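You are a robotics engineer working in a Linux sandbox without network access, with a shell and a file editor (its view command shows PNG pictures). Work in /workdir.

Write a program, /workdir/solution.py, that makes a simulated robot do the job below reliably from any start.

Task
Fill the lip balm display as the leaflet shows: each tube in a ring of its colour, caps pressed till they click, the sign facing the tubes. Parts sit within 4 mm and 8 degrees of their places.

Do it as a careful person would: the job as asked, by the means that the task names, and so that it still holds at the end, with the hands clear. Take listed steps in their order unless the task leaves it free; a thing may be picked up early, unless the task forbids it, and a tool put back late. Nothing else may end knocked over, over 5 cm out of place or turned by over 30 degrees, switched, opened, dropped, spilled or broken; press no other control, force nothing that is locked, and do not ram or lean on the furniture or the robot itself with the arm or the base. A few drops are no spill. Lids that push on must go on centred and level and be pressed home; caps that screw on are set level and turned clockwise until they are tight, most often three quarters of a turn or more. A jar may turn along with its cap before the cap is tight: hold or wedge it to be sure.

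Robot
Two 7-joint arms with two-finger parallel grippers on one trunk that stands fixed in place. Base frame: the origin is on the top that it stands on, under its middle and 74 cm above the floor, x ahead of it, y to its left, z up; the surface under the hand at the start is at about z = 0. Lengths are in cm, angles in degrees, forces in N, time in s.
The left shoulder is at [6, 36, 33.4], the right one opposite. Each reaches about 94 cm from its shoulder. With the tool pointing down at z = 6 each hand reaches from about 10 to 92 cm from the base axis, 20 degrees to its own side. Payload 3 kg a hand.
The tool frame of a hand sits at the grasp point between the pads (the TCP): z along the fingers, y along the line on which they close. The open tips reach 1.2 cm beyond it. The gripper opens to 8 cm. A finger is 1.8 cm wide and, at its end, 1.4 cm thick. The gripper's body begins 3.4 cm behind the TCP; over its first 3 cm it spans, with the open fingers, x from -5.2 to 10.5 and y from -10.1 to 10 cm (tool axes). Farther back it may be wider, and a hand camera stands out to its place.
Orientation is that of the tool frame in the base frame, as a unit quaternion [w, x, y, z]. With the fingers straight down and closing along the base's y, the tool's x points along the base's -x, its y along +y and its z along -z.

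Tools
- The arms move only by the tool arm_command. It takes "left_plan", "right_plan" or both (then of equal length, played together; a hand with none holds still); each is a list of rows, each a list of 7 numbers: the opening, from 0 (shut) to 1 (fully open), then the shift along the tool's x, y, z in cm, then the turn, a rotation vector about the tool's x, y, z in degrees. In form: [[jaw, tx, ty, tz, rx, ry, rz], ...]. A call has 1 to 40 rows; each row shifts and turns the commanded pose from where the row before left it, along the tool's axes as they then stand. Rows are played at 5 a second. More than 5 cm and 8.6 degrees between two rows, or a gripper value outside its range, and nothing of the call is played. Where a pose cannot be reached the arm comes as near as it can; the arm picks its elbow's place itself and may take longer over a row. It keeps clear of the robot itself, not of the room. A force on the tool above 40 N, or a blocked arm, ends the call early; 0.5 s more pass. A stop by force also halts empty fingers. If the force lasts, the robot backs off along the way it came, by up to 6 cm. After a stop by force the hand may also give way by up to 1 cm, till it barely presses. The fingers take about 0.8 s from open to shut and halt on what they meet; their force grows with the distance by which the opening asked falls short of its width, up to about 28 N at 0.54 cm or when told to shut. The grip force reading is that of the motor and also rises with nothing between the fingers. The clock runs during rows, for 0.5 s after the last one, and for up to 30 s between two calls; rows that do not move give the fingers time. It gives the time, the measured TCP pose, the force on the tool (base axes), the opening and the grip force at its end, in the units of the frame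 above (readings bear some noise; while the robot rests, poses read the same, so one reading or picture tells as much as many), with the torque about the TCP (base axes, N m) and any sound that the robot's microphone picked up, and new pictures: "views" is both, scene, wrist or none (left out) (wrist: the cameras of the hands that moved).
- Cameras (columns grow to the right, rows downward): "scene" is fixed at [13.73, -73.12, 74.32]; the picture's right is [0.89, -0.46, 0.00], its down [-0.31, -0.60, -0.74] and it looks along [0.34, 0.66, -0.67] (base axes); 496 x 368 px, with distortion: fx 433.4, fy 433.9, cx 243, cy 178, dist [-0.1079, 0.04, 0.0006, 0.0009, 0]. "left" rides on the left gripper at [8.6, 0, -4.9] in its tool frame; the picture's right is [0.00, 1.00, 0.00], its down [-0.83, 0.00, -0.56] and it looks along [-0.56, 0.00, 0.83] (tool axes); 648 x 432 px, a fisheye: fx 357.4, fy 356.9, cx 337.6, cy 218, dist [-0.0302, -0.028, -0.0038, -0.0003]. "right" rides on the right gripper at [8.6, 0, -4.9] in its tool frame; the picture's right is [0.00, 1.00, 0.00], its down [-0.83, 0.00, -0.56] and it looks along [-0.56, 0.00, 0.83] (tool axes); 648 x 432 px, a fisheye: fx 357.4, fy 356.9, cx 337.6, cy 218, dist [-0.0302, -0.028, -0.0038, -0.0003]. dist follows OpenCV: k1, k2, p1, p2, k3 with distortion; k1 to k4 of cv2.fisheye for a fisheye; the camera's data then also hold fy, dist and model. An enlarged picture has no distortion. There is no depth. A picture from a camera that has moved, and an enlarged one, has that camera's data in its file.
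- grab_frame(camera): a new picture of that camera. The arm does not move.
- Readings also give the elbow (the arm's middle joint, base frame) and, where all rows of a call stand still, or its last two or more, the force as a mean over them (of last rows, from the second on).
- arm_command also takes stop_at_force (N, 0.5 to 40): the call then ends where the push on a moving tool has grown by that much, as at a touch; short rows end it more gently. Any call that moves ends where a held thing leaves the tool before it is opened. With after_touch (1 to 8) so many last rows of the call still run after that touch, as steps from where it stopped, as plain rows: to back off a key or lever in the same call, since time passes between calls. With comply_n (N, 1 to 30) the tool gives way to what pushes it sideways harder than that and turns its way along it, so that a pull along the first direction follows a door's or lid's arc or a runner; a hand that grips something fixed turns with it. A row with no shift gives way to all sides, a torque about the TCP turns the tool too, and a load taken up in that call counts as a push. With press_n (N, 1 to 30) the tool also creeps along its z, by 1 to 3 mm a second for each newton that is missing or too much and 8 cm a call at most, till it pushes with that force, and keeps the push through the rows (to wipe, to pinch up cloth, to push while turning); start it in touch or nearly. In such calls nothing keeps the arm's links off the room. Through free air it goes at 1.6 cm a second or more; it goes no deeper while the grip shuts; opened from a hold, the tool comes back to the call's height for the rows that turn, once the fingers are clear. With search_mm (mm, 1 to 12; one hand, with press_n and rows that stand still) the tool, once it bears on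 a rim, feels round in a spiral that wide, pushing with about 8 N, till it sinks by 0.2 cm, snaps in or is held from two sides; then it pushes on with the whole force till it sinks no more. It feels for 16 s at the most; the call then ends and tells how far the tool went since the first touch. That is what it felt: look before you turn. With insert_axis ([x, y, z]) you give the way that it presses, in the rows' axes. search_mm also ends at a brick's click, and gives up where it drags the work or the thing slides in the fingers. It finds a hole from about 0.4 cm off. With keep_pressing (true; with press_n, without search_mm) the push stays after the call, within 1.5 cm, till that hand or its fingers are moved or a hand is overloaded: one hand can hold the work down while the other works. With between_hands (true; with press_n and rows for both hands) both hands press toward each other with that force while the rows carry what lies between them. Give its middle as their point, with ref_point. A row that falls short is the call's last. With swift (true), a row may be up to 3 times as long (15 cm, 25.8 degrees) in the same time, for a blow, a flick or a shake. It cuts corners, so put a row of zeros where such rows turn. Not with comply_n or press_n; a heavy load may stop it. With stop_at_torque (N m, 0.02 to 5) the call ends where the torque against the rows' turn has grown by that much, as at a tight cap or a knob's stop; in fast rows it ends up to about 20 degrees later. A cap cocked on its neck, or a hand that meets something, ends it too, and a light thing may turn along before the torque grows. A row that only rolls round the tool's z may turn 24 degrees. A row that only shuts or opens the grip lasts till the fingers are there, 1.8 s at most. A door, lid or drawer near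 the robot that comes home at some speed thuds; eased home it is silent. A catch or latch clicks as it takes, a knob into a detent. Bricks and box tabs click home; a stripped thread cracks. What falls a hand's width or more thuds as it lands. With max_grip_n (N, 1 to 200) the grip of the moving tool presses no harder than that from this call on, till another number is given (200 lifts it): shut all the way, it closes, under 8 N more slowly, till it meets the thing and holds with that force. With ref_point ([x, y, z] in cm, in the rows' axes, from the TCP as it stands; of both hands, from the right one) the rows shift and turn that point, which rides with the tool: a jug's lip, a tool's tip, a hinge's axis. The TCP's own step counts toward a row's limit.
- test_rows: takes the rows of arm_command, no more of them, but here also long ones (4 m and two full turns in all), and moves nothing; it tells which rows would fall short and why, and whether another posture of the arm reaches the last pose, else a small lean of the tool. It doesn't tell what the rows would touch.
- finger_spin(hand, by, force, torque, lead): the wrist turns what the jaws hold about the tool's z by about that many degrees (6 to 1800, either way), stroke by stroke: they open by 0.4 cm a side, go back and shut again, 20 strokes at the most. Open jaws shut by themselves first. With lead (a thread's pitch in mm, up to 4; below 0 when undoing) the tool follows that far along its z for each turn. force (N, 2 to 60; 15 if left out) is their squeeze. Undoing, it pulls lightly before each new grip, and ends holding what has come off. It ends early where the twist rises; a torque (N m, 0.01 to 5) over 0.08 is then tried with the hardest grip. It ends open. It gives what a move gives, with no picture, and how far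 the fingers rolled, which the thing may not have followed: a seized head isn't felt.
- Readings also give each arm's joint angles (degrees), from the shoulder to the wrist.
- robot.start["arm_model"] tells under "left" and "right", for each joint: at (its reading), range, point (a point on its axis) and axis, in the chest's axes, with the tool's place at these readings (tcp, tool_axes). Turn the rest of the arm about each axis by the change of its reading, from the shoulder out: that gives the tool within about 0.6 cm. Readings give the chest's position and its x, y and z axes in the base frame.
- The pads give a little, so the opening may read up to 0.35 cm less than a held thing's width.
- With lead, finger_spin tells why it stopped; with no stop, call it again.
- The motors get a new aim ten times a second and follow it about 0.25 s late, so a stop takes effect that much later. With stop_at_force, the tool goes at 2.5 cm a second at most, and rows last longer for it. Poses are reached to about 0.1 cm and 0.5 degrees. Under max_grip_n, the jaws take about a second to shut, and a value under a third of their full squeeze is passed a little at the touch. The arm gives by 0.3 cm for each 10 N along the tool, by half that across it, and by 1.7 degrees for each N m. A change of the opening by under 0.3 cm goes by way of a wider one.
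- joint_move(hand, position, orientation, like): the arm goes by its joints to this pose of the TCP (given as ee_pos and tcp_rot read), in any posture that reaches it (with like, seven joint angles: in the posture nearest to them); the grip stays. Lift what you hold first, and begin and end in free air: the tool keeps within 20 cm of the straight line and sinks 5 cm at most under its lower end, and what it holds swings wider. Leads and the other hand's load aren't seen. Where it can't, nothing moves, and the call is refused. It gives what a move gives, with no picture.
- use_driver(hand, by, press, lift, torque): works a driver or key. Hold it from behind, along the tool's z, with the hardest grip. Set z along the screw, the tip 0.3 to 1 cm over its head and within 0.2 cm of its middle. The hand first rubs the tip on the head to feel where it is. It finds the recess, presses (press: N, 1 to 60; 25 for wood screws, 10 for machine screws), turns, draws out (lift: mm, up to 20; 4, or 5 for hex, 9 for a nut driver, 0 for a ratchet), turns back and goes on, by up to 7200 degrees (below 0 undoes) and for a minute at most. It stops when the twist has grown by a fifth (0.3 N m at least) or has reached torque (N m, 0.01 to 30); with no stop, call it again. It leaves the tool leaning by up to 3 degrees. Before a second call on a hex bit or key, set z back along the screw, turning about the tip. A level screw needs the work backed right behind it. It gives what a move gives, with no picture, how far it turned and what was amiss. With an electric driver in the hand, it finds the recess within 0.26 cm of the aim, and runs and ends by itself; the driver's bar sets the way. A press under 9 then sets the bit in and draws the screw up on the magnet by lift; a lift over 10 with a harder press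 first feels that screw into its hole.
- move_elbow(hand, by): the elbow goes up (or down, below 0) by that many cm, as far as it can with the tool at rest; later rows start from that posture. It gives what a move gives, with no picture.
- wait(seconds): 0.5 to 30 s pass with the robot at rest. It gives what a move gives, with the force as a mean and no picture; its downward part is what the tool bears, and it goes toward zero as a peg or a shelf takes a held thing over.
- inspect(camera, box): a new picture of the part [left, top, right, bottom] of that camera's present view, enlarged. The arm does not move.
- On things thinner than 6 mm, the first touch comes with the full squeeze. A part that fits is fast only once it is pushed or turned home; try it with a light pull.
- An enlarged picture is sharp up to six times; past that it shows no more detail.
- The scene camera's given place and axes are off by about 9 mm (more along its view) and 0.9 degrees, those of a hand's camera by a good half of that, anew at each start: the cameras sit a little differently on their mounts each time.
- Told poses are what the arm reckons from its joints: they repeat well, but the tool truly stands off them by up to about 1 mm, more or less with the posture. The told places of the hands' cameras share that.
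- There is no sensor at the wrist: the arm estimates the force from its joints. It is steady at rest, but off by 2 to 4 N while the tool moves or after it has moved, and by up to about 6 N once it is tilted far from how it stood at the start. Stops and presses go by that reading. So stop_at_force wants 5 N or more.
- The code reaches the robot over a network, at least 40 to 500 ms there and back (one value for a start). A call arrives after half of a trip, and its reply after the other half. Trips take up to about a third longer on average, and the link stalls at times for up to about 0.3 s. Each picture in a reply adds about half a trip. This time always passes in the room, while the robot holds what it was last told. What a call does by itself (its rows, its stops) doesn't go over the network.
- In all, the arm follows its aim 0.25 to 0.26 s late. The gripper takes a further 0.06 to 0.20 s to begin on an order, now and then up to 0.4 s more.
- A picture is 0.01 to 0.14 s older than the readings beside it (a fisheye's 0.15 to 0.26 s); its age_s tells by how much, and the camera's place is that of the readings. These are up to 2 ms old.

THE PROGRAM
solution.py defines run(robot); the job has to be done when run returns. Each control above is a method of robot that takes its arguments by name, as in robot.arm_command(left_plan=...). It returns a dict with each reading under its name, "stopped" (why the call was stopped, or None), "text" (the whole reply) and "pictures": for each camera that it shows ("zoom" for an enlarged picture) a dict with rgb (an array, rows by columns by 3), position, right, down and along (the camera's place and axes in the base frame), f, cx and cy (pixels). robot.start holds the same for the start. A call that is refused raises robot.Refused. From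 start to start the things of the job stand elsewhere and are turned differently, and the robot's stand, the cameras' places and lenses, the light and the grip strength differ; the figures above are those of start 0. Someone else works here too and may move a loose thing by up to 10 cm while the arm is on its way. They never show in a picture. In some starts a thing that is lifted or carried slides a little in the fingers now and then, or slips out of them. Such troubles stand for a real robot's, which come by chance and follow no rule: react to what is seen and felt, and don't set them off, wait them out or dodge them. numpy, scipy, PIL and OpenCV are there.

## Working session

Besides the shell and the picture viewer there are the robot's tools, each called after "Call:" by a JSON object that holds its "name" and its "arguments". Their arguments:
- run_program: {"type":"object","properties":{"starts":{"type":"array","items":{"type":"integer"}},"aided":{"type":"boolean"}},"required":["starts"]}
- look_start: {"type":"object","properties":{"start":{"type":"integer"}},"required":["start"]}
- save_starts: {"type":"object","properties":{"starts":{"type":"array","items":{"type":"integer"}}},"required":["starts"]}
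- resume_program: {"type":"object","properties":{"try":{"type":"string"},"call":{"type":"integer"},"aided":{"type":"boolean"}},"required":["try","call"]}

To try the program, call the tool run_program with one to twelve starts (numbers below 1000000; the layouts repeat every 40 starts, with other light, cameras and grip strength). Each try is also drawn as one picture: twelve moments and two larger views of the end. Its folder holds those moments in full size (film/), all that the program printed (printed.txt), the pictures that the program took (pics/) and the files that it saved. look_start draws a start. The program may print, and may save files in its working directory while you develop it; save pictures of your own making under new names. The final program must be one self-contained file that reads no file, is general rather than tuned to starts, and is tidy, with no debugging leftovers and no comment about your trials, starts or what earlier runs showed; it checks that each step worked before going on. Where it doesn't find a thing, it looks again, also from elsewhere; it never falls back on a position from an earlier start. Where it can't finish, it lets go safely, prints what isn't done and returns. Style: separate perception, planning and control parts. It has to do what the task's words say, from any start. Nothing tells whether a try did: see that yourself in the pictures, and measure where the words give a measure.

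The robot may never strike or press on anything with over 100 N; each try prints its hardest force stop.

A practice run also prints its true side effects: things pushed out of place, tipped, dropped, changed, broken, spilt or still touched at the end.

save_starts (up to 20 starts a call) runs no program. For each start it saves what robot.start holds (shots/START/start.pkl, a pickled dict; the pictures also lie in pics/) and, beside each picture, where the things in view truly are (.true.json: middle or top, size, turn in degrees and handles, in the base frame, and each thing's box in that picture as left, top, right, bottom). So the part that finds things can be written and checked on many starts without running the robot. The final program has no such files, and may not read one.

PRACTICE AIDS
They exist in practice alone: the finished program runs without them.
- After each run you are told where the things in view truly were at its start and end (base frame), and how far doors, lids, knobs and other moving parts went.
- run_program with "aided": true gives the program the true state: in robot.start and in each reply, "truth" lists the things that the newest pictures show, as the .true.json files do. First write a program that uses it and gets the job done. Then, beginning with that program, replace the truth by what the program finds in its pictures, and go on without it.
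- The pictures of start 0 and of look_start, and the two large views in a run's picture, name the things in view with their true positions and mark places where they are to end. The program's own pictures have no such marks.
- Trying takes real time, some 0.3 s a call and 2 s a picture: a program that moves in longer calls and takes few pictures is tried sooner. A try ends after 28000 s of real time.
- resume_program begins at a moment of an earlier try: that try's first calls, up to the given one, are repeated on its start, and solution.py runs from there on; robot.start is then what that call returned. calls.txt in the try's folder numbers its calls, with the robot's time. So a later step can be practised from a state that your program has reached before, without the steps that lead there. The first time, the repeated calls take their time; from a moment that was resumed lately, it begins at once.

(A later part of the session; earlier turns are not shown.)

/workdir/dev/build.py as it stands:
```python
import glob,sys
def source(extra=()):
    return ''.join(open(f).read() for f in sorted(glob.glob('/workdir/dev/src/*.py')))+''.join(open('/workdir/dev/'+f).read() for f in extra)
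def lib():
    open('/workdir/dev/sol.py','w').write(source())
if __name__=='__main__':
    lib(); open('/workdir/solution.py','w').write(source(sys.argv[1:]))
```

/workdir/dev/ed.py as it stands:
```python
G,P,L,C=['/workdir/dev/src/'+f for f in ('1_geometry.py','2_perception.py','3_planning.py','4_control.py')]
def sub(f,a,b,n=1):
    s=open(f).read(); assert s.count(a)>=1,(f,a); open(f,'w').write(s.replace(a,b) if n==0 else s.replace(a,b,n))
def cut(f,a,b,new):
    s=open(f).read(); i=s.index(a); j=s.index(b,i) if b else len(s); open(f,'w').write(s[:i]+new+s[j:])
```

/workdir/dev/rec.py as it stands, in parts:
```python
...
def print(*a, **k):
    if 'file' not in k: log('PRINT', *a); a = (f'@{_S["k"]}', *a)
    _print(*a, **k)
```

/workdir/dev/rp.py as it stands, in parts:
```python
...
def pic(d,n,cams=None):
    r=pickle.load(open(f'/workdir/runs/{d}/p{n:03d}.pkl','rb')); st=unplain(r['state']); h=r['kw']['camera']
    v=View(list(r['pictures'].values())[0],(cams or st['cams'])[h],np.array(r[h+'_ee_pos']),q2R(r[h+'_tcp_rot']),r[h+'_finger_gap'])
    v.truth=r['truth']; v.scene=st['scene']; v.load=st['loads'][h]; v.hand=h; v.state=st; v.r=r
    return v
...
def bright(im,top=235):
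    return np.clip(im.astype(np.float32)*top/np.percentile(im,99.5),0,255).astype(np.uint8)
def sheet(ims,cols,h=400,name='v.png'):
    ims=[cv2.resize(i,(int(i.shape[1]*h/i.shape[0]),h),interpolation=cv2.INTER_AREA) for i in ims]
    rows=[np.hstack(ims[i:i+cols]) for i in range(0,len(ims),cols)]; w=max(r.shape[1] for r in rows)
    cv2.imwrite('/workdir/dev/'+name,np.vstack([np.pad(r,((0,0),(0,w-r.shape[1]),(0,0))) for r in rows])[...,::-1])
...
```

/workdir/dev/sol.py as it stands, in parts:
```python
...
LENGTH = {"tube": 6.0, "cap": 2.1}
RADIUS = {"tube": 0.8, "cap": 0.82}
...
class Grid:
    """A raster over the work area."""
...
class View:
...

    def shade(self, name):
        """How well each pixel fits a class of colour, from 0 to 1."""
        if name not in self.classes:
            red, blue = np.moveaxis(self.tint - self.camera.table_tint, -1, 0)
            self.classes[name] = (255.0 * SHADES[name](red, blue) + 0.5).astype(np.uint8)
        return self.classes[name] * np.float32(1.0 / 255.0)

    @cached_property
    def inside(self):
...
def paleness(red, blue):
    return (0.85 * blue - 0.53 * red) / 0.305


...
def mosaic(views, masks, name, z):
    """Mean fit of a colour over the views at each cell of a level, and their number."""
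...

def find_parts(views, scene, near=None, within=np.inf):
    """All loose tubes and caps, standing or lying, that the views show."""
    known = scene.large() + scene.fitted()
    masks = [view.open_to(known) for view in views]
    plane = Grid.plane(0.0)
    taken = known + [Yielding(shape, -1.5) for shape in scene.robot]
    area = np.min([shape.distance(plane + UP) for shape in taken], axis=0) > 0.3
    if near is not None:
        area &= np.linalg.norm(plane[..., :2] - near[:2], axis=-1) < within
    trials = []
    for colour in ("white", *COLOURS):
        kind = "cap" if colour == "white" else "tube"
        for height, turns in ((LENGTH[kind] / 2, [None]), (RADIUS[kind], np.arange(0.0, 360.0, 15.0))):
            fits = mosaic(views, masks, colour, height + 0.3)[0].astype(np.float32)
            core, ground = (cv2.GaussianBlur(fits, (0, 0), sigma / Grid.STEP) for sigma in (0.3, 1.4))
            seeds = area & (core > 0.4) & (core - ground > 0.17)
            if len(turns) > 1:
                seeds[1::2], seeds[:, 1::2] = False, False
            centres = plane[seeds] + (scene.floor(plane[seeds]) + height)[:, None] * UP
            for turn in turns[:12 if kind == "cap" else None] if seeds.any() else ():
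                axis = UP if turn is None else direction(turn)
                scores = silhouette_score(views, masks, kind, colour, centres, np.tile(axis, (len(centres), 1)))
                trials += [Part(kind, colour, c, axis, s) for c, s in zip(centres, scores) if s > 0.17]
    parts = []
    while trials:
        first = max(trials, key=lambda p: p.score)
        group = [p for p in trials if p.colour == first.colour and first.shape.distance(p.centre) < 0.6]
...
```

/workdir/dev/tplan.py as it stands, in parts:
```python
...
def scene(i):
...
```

View /workdir/dev/v.png

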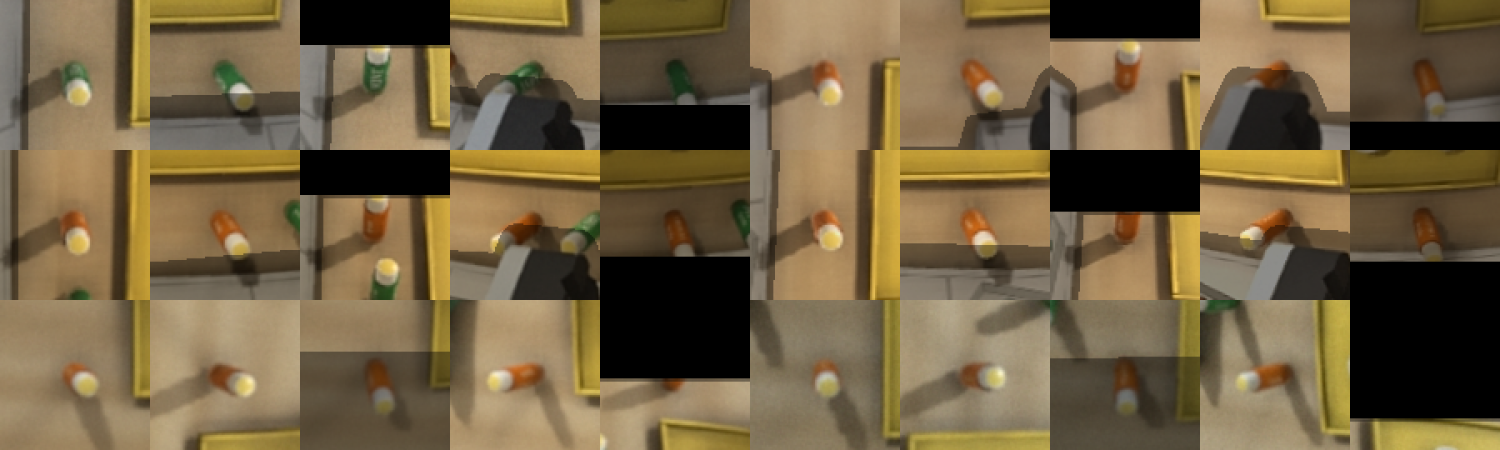

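```bash
cd /workdir/dev; export OMP_NUM_THREADS=1; cat > tmp1.py <<'E'
from ed import *
sub(P,'''        for height, turns in ((LENGTH[kind] / 2, [None]), (RADIUS[kind], np.arange(0.0, 360.0, 15.0))):
            fits = mosaic(views, masks, colour, height + 0.3)[0].astype(np.float32)
            core, ground = (cv2.GaussianBlur(fits, (0, 0), sigma / Grid.STEP) for sigma in (0.3, 1.4))
            seeds = area & (core > 0.4) & (core - ground > 0.17)
            if len(turns) > 1:
                seeds[1::2], seeds[:, 1::2] = False, False
''','''        low, high = (area & patches(views, masks, colour, z + 0.3) for z in (RADIUS[kind], LENGTH[kind] / 2))
        low[1::2], low[:, 1::2] = False, False
        for seeds, height, turns in ((high | low, LENGTH[kind] / 2, [None]),
                                     (low, RADIUS[kind], np.arange(0.0, 360.0, 15.0))):
''')
sub(P,'''def find_parts(views''','''def patches(views, masks, colour, z):
    """The cells of a level where a colour stands out from its surroundings."""
    fits = mosaic(views, masks, colour, z)[0].astype(np.float32)
    core, ground = (cv2.GaussianBlur(fits, (0, 0), sigma / Grid.STEP) for sigma in (0.3, 1.4))
    return (core > 0.4) & (core - ground > 0.17)


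def find_parts(views''')
sub(P,'''            red, blue = np.moveaxis(self.tint - self.camera.table_tint, -1, 0)
''','''            red, blue = np.moveaxis(self.tint - self.camera.table_tint, -1, 0)
            if name == "white":
                glow = self.glow(paleness(red, blue))
                red, blue = red - 0.16 * glow, blue + 0.26 * glow
''')
sub(P,'''    def shade(self, name):''','''    def glow(self, pale):
        """How much warmer the light is round each pixel: in a shadow it comes from the wood."""
        size = tuple(int(50.0 * side / self.focal[0]) + 1 for side in self.size[::-1])
        ground = ndimage.median_filter(cv2.resize(pale, size, interpolation=cv2.INTER_AREA), 11, mode="reflect")
        return cv2.resize(np.clip(-ground, 0.0, 0.4), self.size[::-1])

    def shade(self, name):''')
E
python tmp1.py; mv /workdir/runs/014_start89 /workdir/runs/x014_start89;  time python tparts.py '01[458]_*' '02[01]_*' 2>&1 | sed 's/np.float64//g; s/(\([0-9.]*\))/\1/g' | sort > b.txt; cut -c1-170 b.txt | sed 's/_start//'
```

```text
014104 low [0.46, 0.57] err 0.33 pose 0 miss [] false [(37, -28, 'L', 0.49), (25, -22, 'L', 0.33), (37, -17, 'L', 0.33)]
014105 low [0.55, 0.76] err 0.26 pose 0 miss [] false [(31, -31, 'L', 0.39), (38, -28, 'L', 0.48), (44, -26, 'L', 0.36), (32, -25, 'L', 0.35), (35, 46, 'L', 0.21), 
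014110 low [0.56, 0.67] err 0.24 pose 0 miss [] false [(42, -20, 'L', 0.48), (42, -25, 'L', 0.52)]
014117 low [0.6, 0.63] err 0.29 pose 0 miss [] false [(30, -29, 'L', 0.4), (40, 42, 'L', 0.25), (43, 43, 'U', 0.23), (42, -29, 'L', 0.48)]
01480 low [0.51, 0.66] err 0.21 pose 0 miss [] false [(40, 42, 'U', 0.23), (32, -28, 'L', 0.33), (43, -34, 'L', 0.42), (44, -29, 'L', 0.48), (43, -40, 'L', 0.31)]
01482 low [0.54, 0.55] err 0.26 pose 0 miss [] false [(42, -45, 'L', 0.41), (40, 37, 'U', 0.21), (42, -40, 'L', 0.38)]
01483 low [0.6, 0.64] err 0.22 pose 0 miss [] false [(42, -45, 'L', 0.4), (40, 37, 'U', 0.24), (42, -40, 'L', 0.24), (30, -40, 'L', 0.41)]
01484 low [0.7, 0.71] err 0.25 pose 0 miss [] false [(36, -21, 'L', 0.44), (30, -23, 'L', 0.39), (31, -17, 'L', 0.37), (35, -27, 'L', 0.4), (43, -20, 'L', 0.42), (4
01485 low [0.49, 0.55] err 0.14 pose 0 miss [] false [(43, -24, 'L', 0.35)]
01493 low [0.56, 0.58] err 0.3 pose 0 miss [] false [(37, -30, 'L', 0.5), (37, -25, 'L', 0.52), (37, -19, 'L', 0.46), (31, -27, 'L', 0.49), (31, -22, 'L', 0.5), (25
01496 low [0.58, 0.6] err 0.24 pose 0 miss [] false [(36, -27, 'L', 0.57), (36, -22, 'L', 0.49), (42, -19, 'L', 0.38), (42, -30, 'L', 0.45)]
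015121 low [0.75, 0.77] err 0.19 pose 0 miss [] false [(41, -49, 'L', 0.45), (40, 37, 'U', 0.23), (28, -45, 'L', 0.41)]
015124 low [0.74, 0.75] err 0.23 pose 0 miss [] false [(43, -20, 'L', 0.43), (30, -23, 'L', 0.41), (42, -25, 'L', 0.38)]
015125 low [0.55, 0.61] err 0.14 pose 0 miss [] false [(37, -27, 'L', 0.46), (39, 47, 'U', 0.21)]
015126 low [0.54, 0.58] err 0.2 pose 0 miss [] false [(42, -31, 'L', 0.51), (30, -34, 'L', 0.45), (40, 42, 'U', 0.21)]
015127 low [0.57, 0.6] err 0.35 pose 0 miss [] false [(40, 37, 'L', 0.31), (42, -45, 'L', 0.42), (25, 40, 'L', 0.22)]
015128 low [0.45, 0.49] err 0.22 pose 0 miss [] false [(43, -47, 'L', 0.45), (43, -42, 'L', 0.35), (37, -45, 'L', 0.38), (31, -43, 'L', 0.3), (40, 37, 'L', 0.27), (
015129 low [0.76, 0.79] err 0.17 pose 0 miss [] false [(37, -27, 'L', 0.49), (40, 47, 'L', 0.25), (43, 48, 'U', 0.22), (35, 46, 'L', 0.2), (36, -32, 'L', 0.34)]
015130 low [0.44, 0.45] err 0.38 pose 0 miss [] false [(25, -13, 'L', 0.45), (31, -16, 'L', 0.44), (36, -25, 'L', 0.41), (37, -20, 'L', 0.39)]
015133 low [0.54, 0.6] err 0.21 pose 0 miss [] false [(31, -27, 'L', 0.41), (32, -22, 'L', 0.43)]
015144 low [0.5, 0.59] err 0.24 pose 0 miss [] false [(37, -28, 'L', 0.47), (25, -22, 'L', 0.39), (25, -17, 'L', 0.41)]
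018164 low [0.7, 0.74] err 0.22 pose 0 miss [] false [(30, -23, 'L', 0.47), (36, -21, 'L', 0.43), (43, -20, 'L', 0.41), (42, -25, 'L', 0.35), (31, -17, 'L', 0.44), 
018170 low [0.46, 0.5] err 0.3 pose 0 miss [] false [(25, -13, 'L', 0.49)]
018172 low [0.33, 0.38] err 0.47 pose 0 miss [('lip balm', [18.9, -44.8]), ('lip balm', [32.9, -30.9]), ('lip balm', [30.3, -20.9]), ('lip balm', [35.9, -21.0]), ('
018173 low [0.59, 0.6] err 0.26 pose 0 miss [] false [(37, -25, 'L', 0.57), (38, -30, 'L', 0.55), (38, -19, 'L', 0.5), (32, -22, 'L', 0.52), (32, -27, 'L', 0.52), (
018177 low [0.45, 0.55] err 0.21 pose 0 miss [] false [(34, 42, 'U', 0.23), (33, -45, 'L', 0.39), (25, -31, 'L', 0.41), (23, -36, 'L', 0.41)]
018179 low [0.53, 0.54] err 0.28 pose 0 miss [] false [(37, -27, 'L', 0.44), (36, -22, 'L', 0.42)]
018180 low [0.55, 0.63] err 0.2 pose 0 miss [] false [(41, -34, 'L', 0.42), (35, -25, 'L', 0.4), (35, -31, 'L', 0.41)]
018187 low [0.32, 0.55] err 0.21 pose 0 miss [] false [(39, -24, 'L', 0.52), (39, -29, 'L', 0.53), (27, -18, 'L', 0.51), (27, -24, 'L', 0.5), (33, -26, 'L', 0.51)]
018193 low [0.55, 0.59] err 0.18 pose 0 miss [] false [(42, -24, 'L', 0.44), (42, -29, 'L', 0.45), (36, -26, 'L', 0.37), (30, -29, 'L', 0.41), (40, 47, 'L', 0.22)]
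018198 low [0.45, 0.51] err 0.3 pose 0 miss [] false [(26, -29, 'L', 0.48), (32, -32, 'L', 0.43), (35, 42, 'U', 0.22), (38, -40, 'L', 0.44)]
020204 low [0.73, 0.74] err 0.25 pose 0 miss [] false [(43, -20, 'L', 0.43), (30, -23, 'L', 0.37)]
020210 low [0.48, 0.48] err 0.36 pose 0 miss [] false [(25, -13, 'L', 0.48), (31, -16, 'L', 0.42)]
020211 low [0.73, 0.75] err 0.32 pose 0 miss [] false [(42, -29, 'L', 0.47), (41, -23, 'L', 0.45), (36, -26, 'L', 0.43), (29, -18, 'L', 0.39), (41, -18, 'L', 0.32),
020213 low [0.56, 0.57] err 0.31 pose 0 miss [] false [(34, 52, 'U', 0.2), (67, -56, 'L', 0.2), (25, -25, 'L', 0.25), (37, -19, 'L', 0.21)]
020214 low [0.56, 0.67] err 0.26 pose 0 miss [] false [(37, -25, 'L', 0.5), (43, -33, 'L', 0.47), (37, -30, 'L', 0.51), (43, -22, 'L', 0.51), (43, -28, 'L', 0.54), 
020215 low [0.61, 0.64] err 0.16 pose 0 miss [] false [(41, -30, 'L', 0.5), (43, 43, 'L', 0.27), (40, 42, 'U', 0.24), (42, -35, 'L', 0.38), (42, -41, 'L', 0.3), (28
020217 low [0.48, 0.55] err 0.27 pose 0 miss [] false [(30, -35, 'L', 0.44), (36, -34, 'L', 0.39), (35, 42, 'L', 0.26), (25, -31, 'L', 0.42), (28, -40, 'L', 0.45), 
020218 low [0.5, 0.52] err 0.29 pose 0 miss [] false [(54, 9, 'L', 0.34), (40, 47, 'L', 0.2), (42, -37, 'L', 0.4)]
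020221 low [0.42, 0.59] err 0.16 pose 0 miss [] false [(39, 42, 'U', 0.24), (37, -32, 'L', 0.39)]
020222 low [0.56, 0.6] err 0.26 pose 0 miss [] false [(24, -39, 'L', 0.48), (40, 37, 'U', 0.25), (36, -46, 'L', 0.39), (36, -41, 'L', 0.38), (25, -34, 'L', 0.44)]
021223 low [0.52, 0.57] err 0.26 pose 0 miss [] false [(40, 37, 'L', 0.33), (43, 38, 'U', 0.3), (25, 40, 'L', 0.25), (42, -45, 'L', 0.37)]
021226 low [0.56, 0.56] err 0.19 pose 0 miss [] false [(39, 37, 'U', 0.24), (37, -42, 'L', 0.22), (25, -44, 'L', 0.21), (38, -48, 'L', 0.22)]
021228 low [0.5, 0.55] err 0.2 pose 0 miss [] false [(42, -30, 'L', 0.5), (30, -30, 'L', 0.49), (30, -24, 'L', 0.5), (36, -33, 'L', 0.47), (42, -24, 'L', 0.5), (36,
021229 low [0.49, 0.51] err 0.32 pose 0 miss [] false [(34, -33, 'L', 0.43), (40, -30, 'L', 0.46), (28, -36, 'L', 0.41)]
021231 low [0.56, 0.59] err 0.25 pose 0 miss [] false [(34, -35, 'L', 0.41), (40, -33, 'L', 0.41), (34, -30, 'L', 0.46), (40, -27, 'L', 0.5), (39, 47, 'U', 0.2), (2
021232 low [0.59, 0.64] err 0.19 pose 0 miss [] false [(40, 37, 'U', 0.21), (42, -45, 'L', 0.37)]
021234 low [0.54, 0.61] err 0.25 pose 0 miss [] false [(36, -24, 'L', 0.47), (42, -16, 'L', 0.36), (36, -18, 'L', 0.4), (30, -16, 'L', 0.39), (42, -21, 'L', 0.3), (
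021235 low [0.55, 0.58] err 0.3 pose 0 miss [] false [(43, -45, 'L', 0.38), (40, 37, 'U', 0.24), (37, -42, 'L', 0.34)]
021236 low [0.59, 0.62] err 0.25 pose 0 miss [] false [(42, -32, 'L', 0.44), (42, -27, 'L', 0.48), (40, 47, 'L', 0.2)]
021239 low [0.61, 0.61] err 0.21 pose 0 miss [] false [(43, -29, 'L', 0.51), (39, 42, 'U', 0.21), (42, -40, 'U', 0.21), (36, -32, 'L', 0.36), (43, 43, 'U', 0.2)]
real	3m38.898s
user	6m26.615s
sys	0m1.751s
```

```bash
cd /workdir/dev; export OMP_NUM_THREADS=1; cat > tmp1.py <<'E'
from ed import *
sub(P,'''        return cv2.resize(np.clip(-ground, 0.0, 0.4), self.size[::-1])''','''        return cv2.resize(np.clip(-ground, 0.0, 0.4) * (ground > -0.65), self.size[::-1])''')
E
python tmp1.py;  time python tparts.py '01[458]_*' '02[01]_*' 2>&1 | sed 's/np.float64//g; s/(\([0-9.]*\))/\1/g' | sort > b.txt; cut -c1-150 b.txt | sed 's/_start//; s/pose 0 miss \[\] //; s/false//' | awk '{printf "%s; ", $0} NR%2==0{print ""}'
```

```text
014104 low [0.46, 0.57] err 0.33  []; 014105 low [0.55, 0.76] err 0.26  [(35, 46, 'L', 0.21)]; 
014110 low [0.56, 0.67] err 0.24  []; 014117 low [0.6, 0.63] err 0.29  [(40, 42, 'L', 0.25), (43, 43, 'U', 0.23)]; 
01480 low [0.51, 0.66] err 0.21  [(40, 42, 'U', 0.23)]; 01482 low [0.54, 0.55] err 0.26  [(40, 37, 'U', 0.21)]; 
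01483 low [0.6, 0.64] err 0.22  [(40, 37, 'U', 0.24)]; 01484 low [0.7, 0.71] err 0.25  [(40, 57, 'L', 0.2)]; 
01485 low [0.49, 0.55] err 0.14  []; 01493 low [0.56, 0.58] err 0.3  []; 
01496 low [0.58, 0.6] err 0.24  []; 015121 low [0.75, 0.77] err 0.19  [(40, 37, 'U', 0.23)]; 
015124 low [0.74, 0.75] err 0.23  []; 015125 low [0.55, 0.61] err 0.14  [(39, 47, 'U', 0.21)]; 
015126 low [0.54, 0.58] err 0.2  [(40, 42, 'U', 0.21)]; 015127 low [0.57, 0.6] err 0.35  [(40, 37, 'L', 0.31), (25, 40, 'L', 0.22)]; 
015128 low [0.45, 0.49] err 0.22  [(40, 37, 'L', 0.27)]; 015129 low [0.76, 0.79] err 0.17  [(40, 47, 'L', 0.25), (43, 48, 'U', 0.22), (35, 46, 'L', 0.2)]; 
015130 low [0.44, 0.45] err 0.38  []; 015133 low [0.54, 0.6] err 0.21  []; 
015144 low [0.5, 0.59] err 0.24  []; 018164 low [0.7, 0.74] err 0.22  []; 
018170 low [0.46, 0.5] err 0.3  []; 018172 low [0.33, 0.38] err 0.47 pose 0 miss [('lip balm', [18.9, -44.8]), ('lip balm', [32.9, -30.9]), ('lip balm', [30.3, -20.9]), ('lip balm'; 
018173 low [0.59, 0.6] err 0.26  []; 018177 low [0.45, 0.55] err 0.21  [(34, 42, 'U', 0.23)]; 
018179 low [0.53, 0.54] err 0.28  []; 018180 low [0.55, 0.63] err 0.2  []; 
018187 low [0.32, 0.55] err 0.21  []; 018193 low [0.55, 0.59] err 0.18  [(40, 47, 'L', 0.22)]; 
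018198 low [0.45, 0.51] err 0.3  [(35, 42, 'U', 0.22)]; 020204 low [0.73, 0.74] err 0.25  []; 
020210 low [0.48, 0.48] err 0.36  []; 020211 low [0.73, 0.75] err 0.32  [(40, 57, 'U', 0.22), (43, 58, 'L', 0.29)]; 
020213 low [0.56, 0.57] err 0.31  [(34, 52, 'U', 0.2), (67, -56, 'L', 0.2)]; 020214 low [0.56, 0.67] err 0.26  [(40, 47, 'L', 0.24), (43, 48, 'U', 0.23), (14, 60, 'L', 0.21)]; 
020215 low [0.61, 0.64] err 0.16  [(43, 43, 'L', 0.27), (40, 42, 'U', 0.24), (28, 42, 'L', 0.21)]; 020217 low [0.48, 0.55] err 0.27  [(35, 42, 'L', 0.26)]; 
020218 low [0.5, 0.52] err 0.29  [(54, 9, 'L', 0.34), (40, 47, 'L', 0.2)]; 020221 low [0.42, 0.59] err 0.16  [(39, 42, 'U', 0.24)]; 
020222 low [0.56, 0.6] err 0.26  [(40, 37, 'U', 0.25)]; 021223 low [0.52, 0.57] err 0.26  [(40, 37, 'L', 0.33), (43, 38, 'U', 0.3), (25, 40, 'L', 0.25)]; 
021226 low [0.56, 0.56] err 0.19  [(39, 37, 'U', 0.24)]; 021228 low [0.5, 0.55] err 0.2  []; 
021229 low [0.49, 0.51] err 0.32  []; 021231 low [0.56, 0.59] err 0.25  [(39, 47, 'U', 0.2)]; 
021232 low [0.59, 0.64] err 0.19  [(40, 37, 'U', 0.21)]; 021234 low [0.54, 0.61] err 0.25  [(40, 57, 'L', 0.21)]; 
021235 low [0.55, 0.58] err 0.3  [(40, 37, 'U', 0.24)]; 021236 low [0.59, 0.62] err 0.25  [(40, 47, 'L', 0.2)]; 
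021239 low [0.61, 0.61] err 0.21  [(39, 42, 'U', 0.21), (43, 43, 'U', 0.2)]; 
real	3m32.534s
user	6m35.459s
sys	0m1.608s
```

```bash
cd /workdir/dev; ./lg 021_start226 225 320 200 | grep -v "measure_\(block\|load\)" | head -90
```

```text
  #225 p058 
  #226 p059 [196, 146, 482, 432]
  #228 p060 [205, 164, 473, 432]
    measure_part purple tube [41.47 -3.86  6.02] d [-0.01 -0.03  0.01] sup 0.88 err [-0.03 -0.06  0.02] yaw -26.0 tilt 0
confirm @235
  #236 p061 [224, 125, 454, 355]
    measure_part white cap [41.46 -3.84  8.7 ] d [-0.    0.02 -0.01] sup 0.80 err [-0.04 -0.04  0.  ] yaw -148.0 tilt 0
    measure_part white cap [41.45 -4.01  9.  ] d [-0.02 -0.16 -0.16] sup 0.66 err [-0.05 -0.21  0.3 ] yaw -148.0 tilt 0
    height_in_seat white cap -0.01
attempt @236 cap 3
pick @237 right white cap [24.75 25.35  1.05] pose [24.75 25.35  2.  ] 90 0.0 gap 3.2 cost 3.9
  #241 p062 [204, 82, 470, 348]
  #244 p063 [159, 38, 515, 394]
    measure_part white cap [24.73 25.49  1.07] d [-0.02  0.14  0.02] sup 0.79 err [-0.07 -0.01 -0.03] yaw 10.0 tilt 0
    find_parts w(24.7,25.4)0.87 w(34.9,23.0)0.35
  #247 p064 [262, 222, 416, 376]
    measure_part white cap [24.73 25.51  1.04] d [-0.01  0.02 -0.03] sup 0.93 err [-0.07  0.01 -0.06] yaw 10.0 tilt 0
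    closed_end 0.03
PRINT the fingers missed the white cap
attempt @252 cap 3
pick @253 right white cap [24.75 25.35  1.05] pose [24.75 25.3   2.  ] 90 -10.0 gap 3.2 cost 4.0
  #255 p065 
    measure_part white cap [24.46 25.43  1.06] d [-0.29  0.08  0.01] sup 0.82 err [-0.04 -0.07 -0.04] yaw 5.0 tilt 0
    find_parts w(24.4,25.5)0.96
  #257 p066 [260, 210, 418, 368]
    measure_part white cap [24.46 25.46  1.03] d [-0.01  0.02 -0.03] sup 0.92 err [-0.04 -0.04 -0.07] yaw 5.0 tilt 0
    closed_end 0.03
PRINT the fingers missed the white cap
attempt @262 cap 3
pick @263 right white cap [24.75 25.35  1.05] pose [24.75 25.35  2.  ] 270 0.0 gap 3.2 cost 5.2
  #267 p067 
    measure_part white cap [24.61 25.53  1.05] d [-0.14  0.18  0.  ] sup 0.32 err [ 0.41  0.03 -0.05] yaw 1.0 tilt 0
    measure_part white cap [24.94 25.38  1.05] d [-0.16  0.03 -0.  ] sup 0.32 err [ 0.74 -0.12 -0.05] yaw 1.0 tilt 0
    measure_part white cap [24.93 25.7   1.05] d [0.01 0.05 0.  ] sup 0.32 err [ 0.73  0.2  -0.05] yaw 1.0 tilt 0
    measure_part white cap [24.17 25.53  1.07] d [-0.41 -0.12  0.02] sup 0.78 err [-0.03  0.03 -0.03] yaw 1.0 tilt 0
    find_parts w(24.1,25.3)0.96
  #269 p068 [260, 225, 416, 381]
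    measure_part white cap [24.17 25.46  1.06] d [ 0.01 -0.07 -0.01] sup 0.92 err [-0.03 -0.04 -0.04] yaw 1.0 tilt 0
    closed_end 0.03
PRINT the fingers missed the white cap
attempt @274 cap 3
pick @278 right white cap [24.75 25.35  1.05] pose [24.75 25.3   2.  ] 270 10.0 gap 3.2 cost 5.5
  #281 p069 
    measure_part white cap [24.7  25.52  1.05] d [-0.05  0.17 -0.  ] sup 0.31 err [ 0.8   0.02 -0.05] yaw 0.0 tilt 0
    measure_part white cap [25.53 25.34  1.05] d [ 0.43 -0.01  0.  ] sup 0.26 err [ 1.63 -0.16 -0.05] yaw 0.0 tilt 0
    measure_part white cap [24.72 25.54  1.05] d [-0.21 -0.11  0.  ] sup 0.26 err [ 0.82  0.04 -0.05] yaw 0.0 tilt 0
    measure_part white cap [24.71 25.61  1.05] d [ 0.13 -0.04  0.  ] sup 0.25 err [ 0.81  0.11 -0.05] yaw 0.0 tilt 0
    measure_part white cap [23.91 25.51  1.06] d [-0.49  0.16  0.01] sup 0.74 err [ 0.01  0.01 -0.04] yaw 0.0 tilt 0
    measure_part white cap [24.33 25.18  1.05] d [-0.25  0.13 -0.  ] sup 0.20 err [ 0.43 -0.32 -0.05] yaw 0.0 tilt 0
    measure_part white cap [24.73 24.98  1.05] d [-0.2  -0.06  0.  ] sup 0.25 err [ 0.83 -0.52 -0.05] yaw 0.0 tilt 0
    find_parts w(23.8,25.2)0.81 w(16.0,18.7)0.20
  #283 p070 [264, 232, 412, 380]
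    measure_part white cap [23.92 25.47  1.05] d [ 0.   -0.03 -0.01] sup 0.89 err [ 0.02 -0.03 -0.05] yaw 0.0 tilt 0
    closed_end 0.04
PRINT the fingers missed the white cap
attempt @288 cap 3
pick @292 left white cap [46.   17.29  1.55] pose [46.15 17.29  2.46] 180 -30.0 gap 3.2 cost 4.5
  #295 p071 
    measure_part white cap [46.17 17.41  1.54] d [ 0.17  0.13 -0.01] sup 0.31 err [ 0.87 -0.49 -0.06] yaw 151.0 tilt 0
    measure_part white cap [46.48 17.35  1.55] d [ 0.13  0.07 -0.  ] sup 0.38 err [ 1.18 -0.55 -0.05] yaw 151.0 tilt 0
    measure_part white cap [46.4  17.78  1.54] d [ 0.22  0.18 -0.01] sup 0.40 err [ 1.1  -0.12 -0.06] yaw 151.0 tilt 0
    measure_part white cap [45.82 17.85  1.55] d [-0.    0.26 -0.  ] sup 0.38 err [ 0.52 -0.05 -0.05] yaw 151.0 tilt 0
    measure_part white cap [45.5  17.46  1.55] d [-0.15  0.17  0.  ] sup 0.22 err [ 0.2  -0.44 -0.05] yaw 151.0 tilt 0
    measure_part white cap [45.78 17.02  1.55] d [-0.04  0.04  0.  ] sup 0.28 err [ 0.48 -0.88 -0.05] yaw 151.0 tilt 0
    measure_part white cap [46.34 16.97  1.55] d [ 0.17 -0.02 -0.  ] sup 0.43 err [ 1.04 -0.93 -0.05] yaw 151.0 tilt 0
    find_parts wL(44.6,26.4)0.54 oL(46.9,18.5)0.49 oL(46.4,22.3)0.53 oL(47.0,11.5)0.33 wL(43.2,27.1)0.25
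  #297 p072 [249, 178, 421, 350]
    measure_part white cap [46.59 16.98  1.53] d [ 0.24  0.01 -0.01] sup 0.18 err [ 1.29 -0.92 -0.07] yaw 151.0 tilt 0
    measure_part white cap [46.65 16.98  1.55] d [-0.04  0.01  0.  ] sup 0.11 err [ 1.35 -0.92 -0.05] yaw 151.0 tilt 0
    measure_part white cap [46.61 17.65  1.54] d [ 0.09  0.38 -0.  ] sup 0.18 err [ 1.31 -0.25 -0.06] yaw 151.0 tilt 0
    measure_part white cap [46.14 17.25  1.55] d [-0.03 -0.02  0.01] sup 0.02 err [ 0.84 -0.65 -0.05] yaw 151.0 tilt 0
    measure_part white cap [46.   16.96  1.54] d [ 0. -0. -0.] sup 0.02 err [ 0.7  -0.94 -0.06] yaw 151.0 tilt 0
    measure_part white cap [46.13 16.72  1.55] d [-0.03  0.06  0.01] sup 0.02 err [ 0.83 -1.18 -0.05] yaw 151.0 tilt 0
    measure_part white cap [46.61 16.74  1.54] d [ 0.09  0.08 -0.  ] sup 0.16 err [ 1.31 -1.16 -0.06] yaw 151.0 tilt 0
look_round @297
  #301 p073 
  #304 p074 
  #307 p075 
    find_parts w(39.4,21.5)0.53 w(45.1,26.0)0.46 w(45.2,17.8)0.31
PRINT the white cap is no longer as it was seen
attempt @307 cap 3
pick @310 right white cap [39.4  21.5   1.55] pose [39.3  21.5   2.24] 0 -20.0 gap 3.2 cost 3.6
  #313 p076 
    measure_part white cap [39.39 21.6   1.57] d [-0.01  0.1   0.02] sup 0.86 err [-0.11 -0.1  -0.03] yaw -172.0 tilt 0
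    find_parts w(39.6,21.5)0.93 wL(42.6,24.2)0.57 w(32.5,23.2)0.47
PRINT the right arm was stopped in row 2 (right hand): the force on the tool passed its limit at 51 N (the readings are from after the stop); the commanded pose is now the measured one
look_everywhere @316
  #320 p077 
```

```bash
cd /workdir/dev; ./lg 021_start226 246 253 220 all| grep -v "measure_"; ./lg 021_start226 310 317 260 all| grep -v "measure_"; cat > tmp1.py <<'E'
from rp import *
d='021_start226'
ims=[bright(pic(d,n).picture['rgb']) for n in (62,63,64,65,71,73,74,75,76)]
sheet(ims,4,300)
v=pic(d,76); print(v.scene.sign, v.scene.trays,[ (p.name,p.centre) for p in v.scene.loose]); print([(t['name'],t['centre'],t['yaw'],t['tilt']) for t in v.truth])
v=pic(d,71); print([(t['name'],t['centre'],t['yaw'],t['tilt']) for t in v.truth])
E
python tmp1.py
```

```text
  #246 t429 arm r 6  [24.74, 25.51, 4.16] F [-0.8, 0.6, -0.2] g 3.26 q [51, 44, 23, 103, -27, 38, 0]
  #247 p064 [262, 222, 416, 376]
    closed_end 0.03
  #248 t430 arm r 3  [24.72, 25.49, 3.78] F [0.0, 0.3, 1.5] g 3.26 q [51, 45, 23, 103, -26, 37, -1]
  #249 t432 arm r 6 {'stop_at_force': 8.0} [24.69, 25.55, 2.0] F [0.8, 2.2, 0.8] g 3.26 q [52, 47, 22, 102, -28, 36, 0]
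  #250 t438 arm r 2  [24.7, 25.55, 2.04] F [1.2, 0.9, 0.9] g 1.97 q [52, 47, 22, 102, -28, 36, 0]
  #251 t439 arm r 2  [24.69, 25.51, 2.01] F [-0.3, 1.9, -0.6] g 3.26 q [52, 47, 22, 102, -28, 36, 0]
PRINT the fingers missed the white cap
  #252 t441 arm r 6  [24.71, 25.51, 6.0] F [-0.8, 1.3, -0.7] g 3.26 q [50, 42, 24, 104, -26, 39, -1]
attempt @252 cap 3
pick @253 right white cap [24.75 25.35  1.05] pose [24.75 25.3   2.  ] 90 -10.0 gap 3.2 cost 4.0
pick @310 right white cap [39.4  21.5   1.55] pose [39.3  21.5   2.24] 0 -20.0 gap 3.2 cost 3.6
  #311 t575 arm r 30  [39.15, 21.56, 18.05] F [-1.0, 0.3, 1.2] g 3.26 q [43, 29, 22, 106, -41, 45, 91]
  #312 t577 arm r 8  [39.22, 21.43, 9.2] F [-1.0, 0.1, -0.1] g 3.26 q [45, 38, 18, 105, -49, 38, 98]
  #313 p076 
    find_parts w(39.6,21.5)0.93 wL(42.6,24.2)0.57 w(32.5,23.2)0.47
  #314 t580 arm r 6  [39.63, 21.81, 6.51] F [-3.0, -6.7, 30.5] g 3.26 q [48, 41, 15, 103, -53, 36, 103]
  #315 t581 arm r 4  [39.65, 21.88, 6.56] F [-2.6, -1.8, 4.3] g 3.26 q [49, 41, 14, 103, -53, 36, 103] stops so far: 1, the hardest at 51 N stopped in row 2 (right hand): the force on the tool passed its limit at 51 N (the readings are from after the stop); th
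PRINT the right arm was stopped in row 2 (right hand): the force on the tool passed its limit at 51 N (the readings are from after the stop); the commanded pose is now the measured one
  #316 t583 arm r 6  [39.65, 21.83, 10.47] F [-0.5, 1.2, -0.7] g 3.26 q [47, 37, 16, 104, -50, 39, 99] stops so far: 1, the hardest at 51 N
look_everywhere @316
  #317 t584 arm r 4  [39.66, 21.82, 17.99] F [-0.7, -0.3, 0.0] g 7.99 q [45, 29, 20, 105, -43, 45, 93] stops so far: 1, the hardest at 51 N
Sign(centre=array([43.47, 18.16,  6.58]), axes=array([[-0.03,  1.  ,  0.  ],
       [-1.  , -0.03,  0.  ],
       [ 0.  ,  0.  ,  1.  ]])) [Box(centre=array([ 32.07, -42.57,   0.  ]), axes=array([[ 0.99, -0.16,  0.  ],
       [ 0.16,  0.99,  0.  ],
       [ 0.  ,  0.  ,  1.  ]]), half=array([11.08, 10.15,  0.5 ])), Box(centre=array([36.38, 18.38,  0.  ]), axes=array([[ 0., -1.,  0.],
       [ 1.,  0.,  0.],
       [ 0.,  0.,  1.]]), half=array([10.12, 10.88,  0.5 ]))] [('orange tube', array([ 22.07, -23.86,   3.  ])), ('white cap', array([39.4 , 21.5 ,  1.55])), ('white cap', array([24.75, 25.35,  1.05])), ('green tube', array([ 48.21, -26.29,   3.  ])), ('white cap', array([45.07, 25.96,  1.55])), ('green tube', array([ 50.5 , -49.67,   3.  ])), ('white cap', array([45.21, 17.8 ,  1.55]))]
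[('display block', [41.5, -6.3, 2.3], 67.0, 0), ('orange lip balm', [37.9, -12.2, 6.0], -109.0, 0), ('purple lip balm', [41.5, -3.8, 6.0], -27.0, 0), ('purple lip balm', [39.7, -8.0, 6.0], 50.0, 0), ('orange lip balm', [22.1, -23.8, 3.0], 68.0, 0), ('green lip balm', [51.0, -49.2, 3.0], -40.0, 0), ('orange lip balm', [43.3, 0.5, 6.0], 108.0, 0), ('green lip balm', [48.2, -26.3, 3.0], 31.0, 0), ('lip balm sign', [42.5, 18.8, 6.5], -90.0, 0), ('lip balm cap', [45.3, 17.9, 1.6], 151.0, 0), ('lip balm cap', [41.5, -3.8, 8.7], -148.0, 0), ('lip balm cap', [39.7, -8.0, 8.7], -102.0, 0), ('lip balm cap', [45.1, 26.0, 1.6], -89.0, 0), ('lip balm cap', [23.6, 25.5, 1.1], 0.0, 0), ('lip balm cap', [39.5, 21.7, 1.6], -172.0, 0), ('lip balm cap', [37.9, -12.2, 8.7], -139.0, 0)]
[('display block', [41.5, -6.3, 2.3], 67.0, 0), ('orange lip balm', [37.9, -12.2, 6.0], -109.0, 0), ('purple lip balm', [41.5, -3.8, 6.0], -27.0, 0), ('purple lip balm', [39.7, -8.0, 6.0], 50.0, 0), ('orange lip balm', [22.1, -23.8, 3.0], 68.0, 0), ('green lip balm', [51.0, -49.2, 3.0], -40.0, 0), ('orange lip balm', [43.3, 0.5, 6.0], 108.0, 0), ('green lip balm', [48.2, -26.3, 3.0], 31.0, 0), ('lip balm sign', [42.5, 18.8, 6.5], -90.0, 0), ('lip balm cap', [45.3, 17.9, 1.6], 151.0, 0), ('lip balm cap', [41.5, -3.8, 8.7], -148.0, 0), ('lip balm cap', [39.7, -8.0, 8.7], -102.0, 0), ('lip balm cap', [45.1, 26.0, 1.6], -89.0, 0), ('lip balm cap', [23.6, 25.5, 1.1], 0.0, 0), ('lip balm cap', [39.5, 21.7, 1.6], -172.0, 0), ('lip balm cap', [37.9, -12.2, 8.7], -139.0, 0)]
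```

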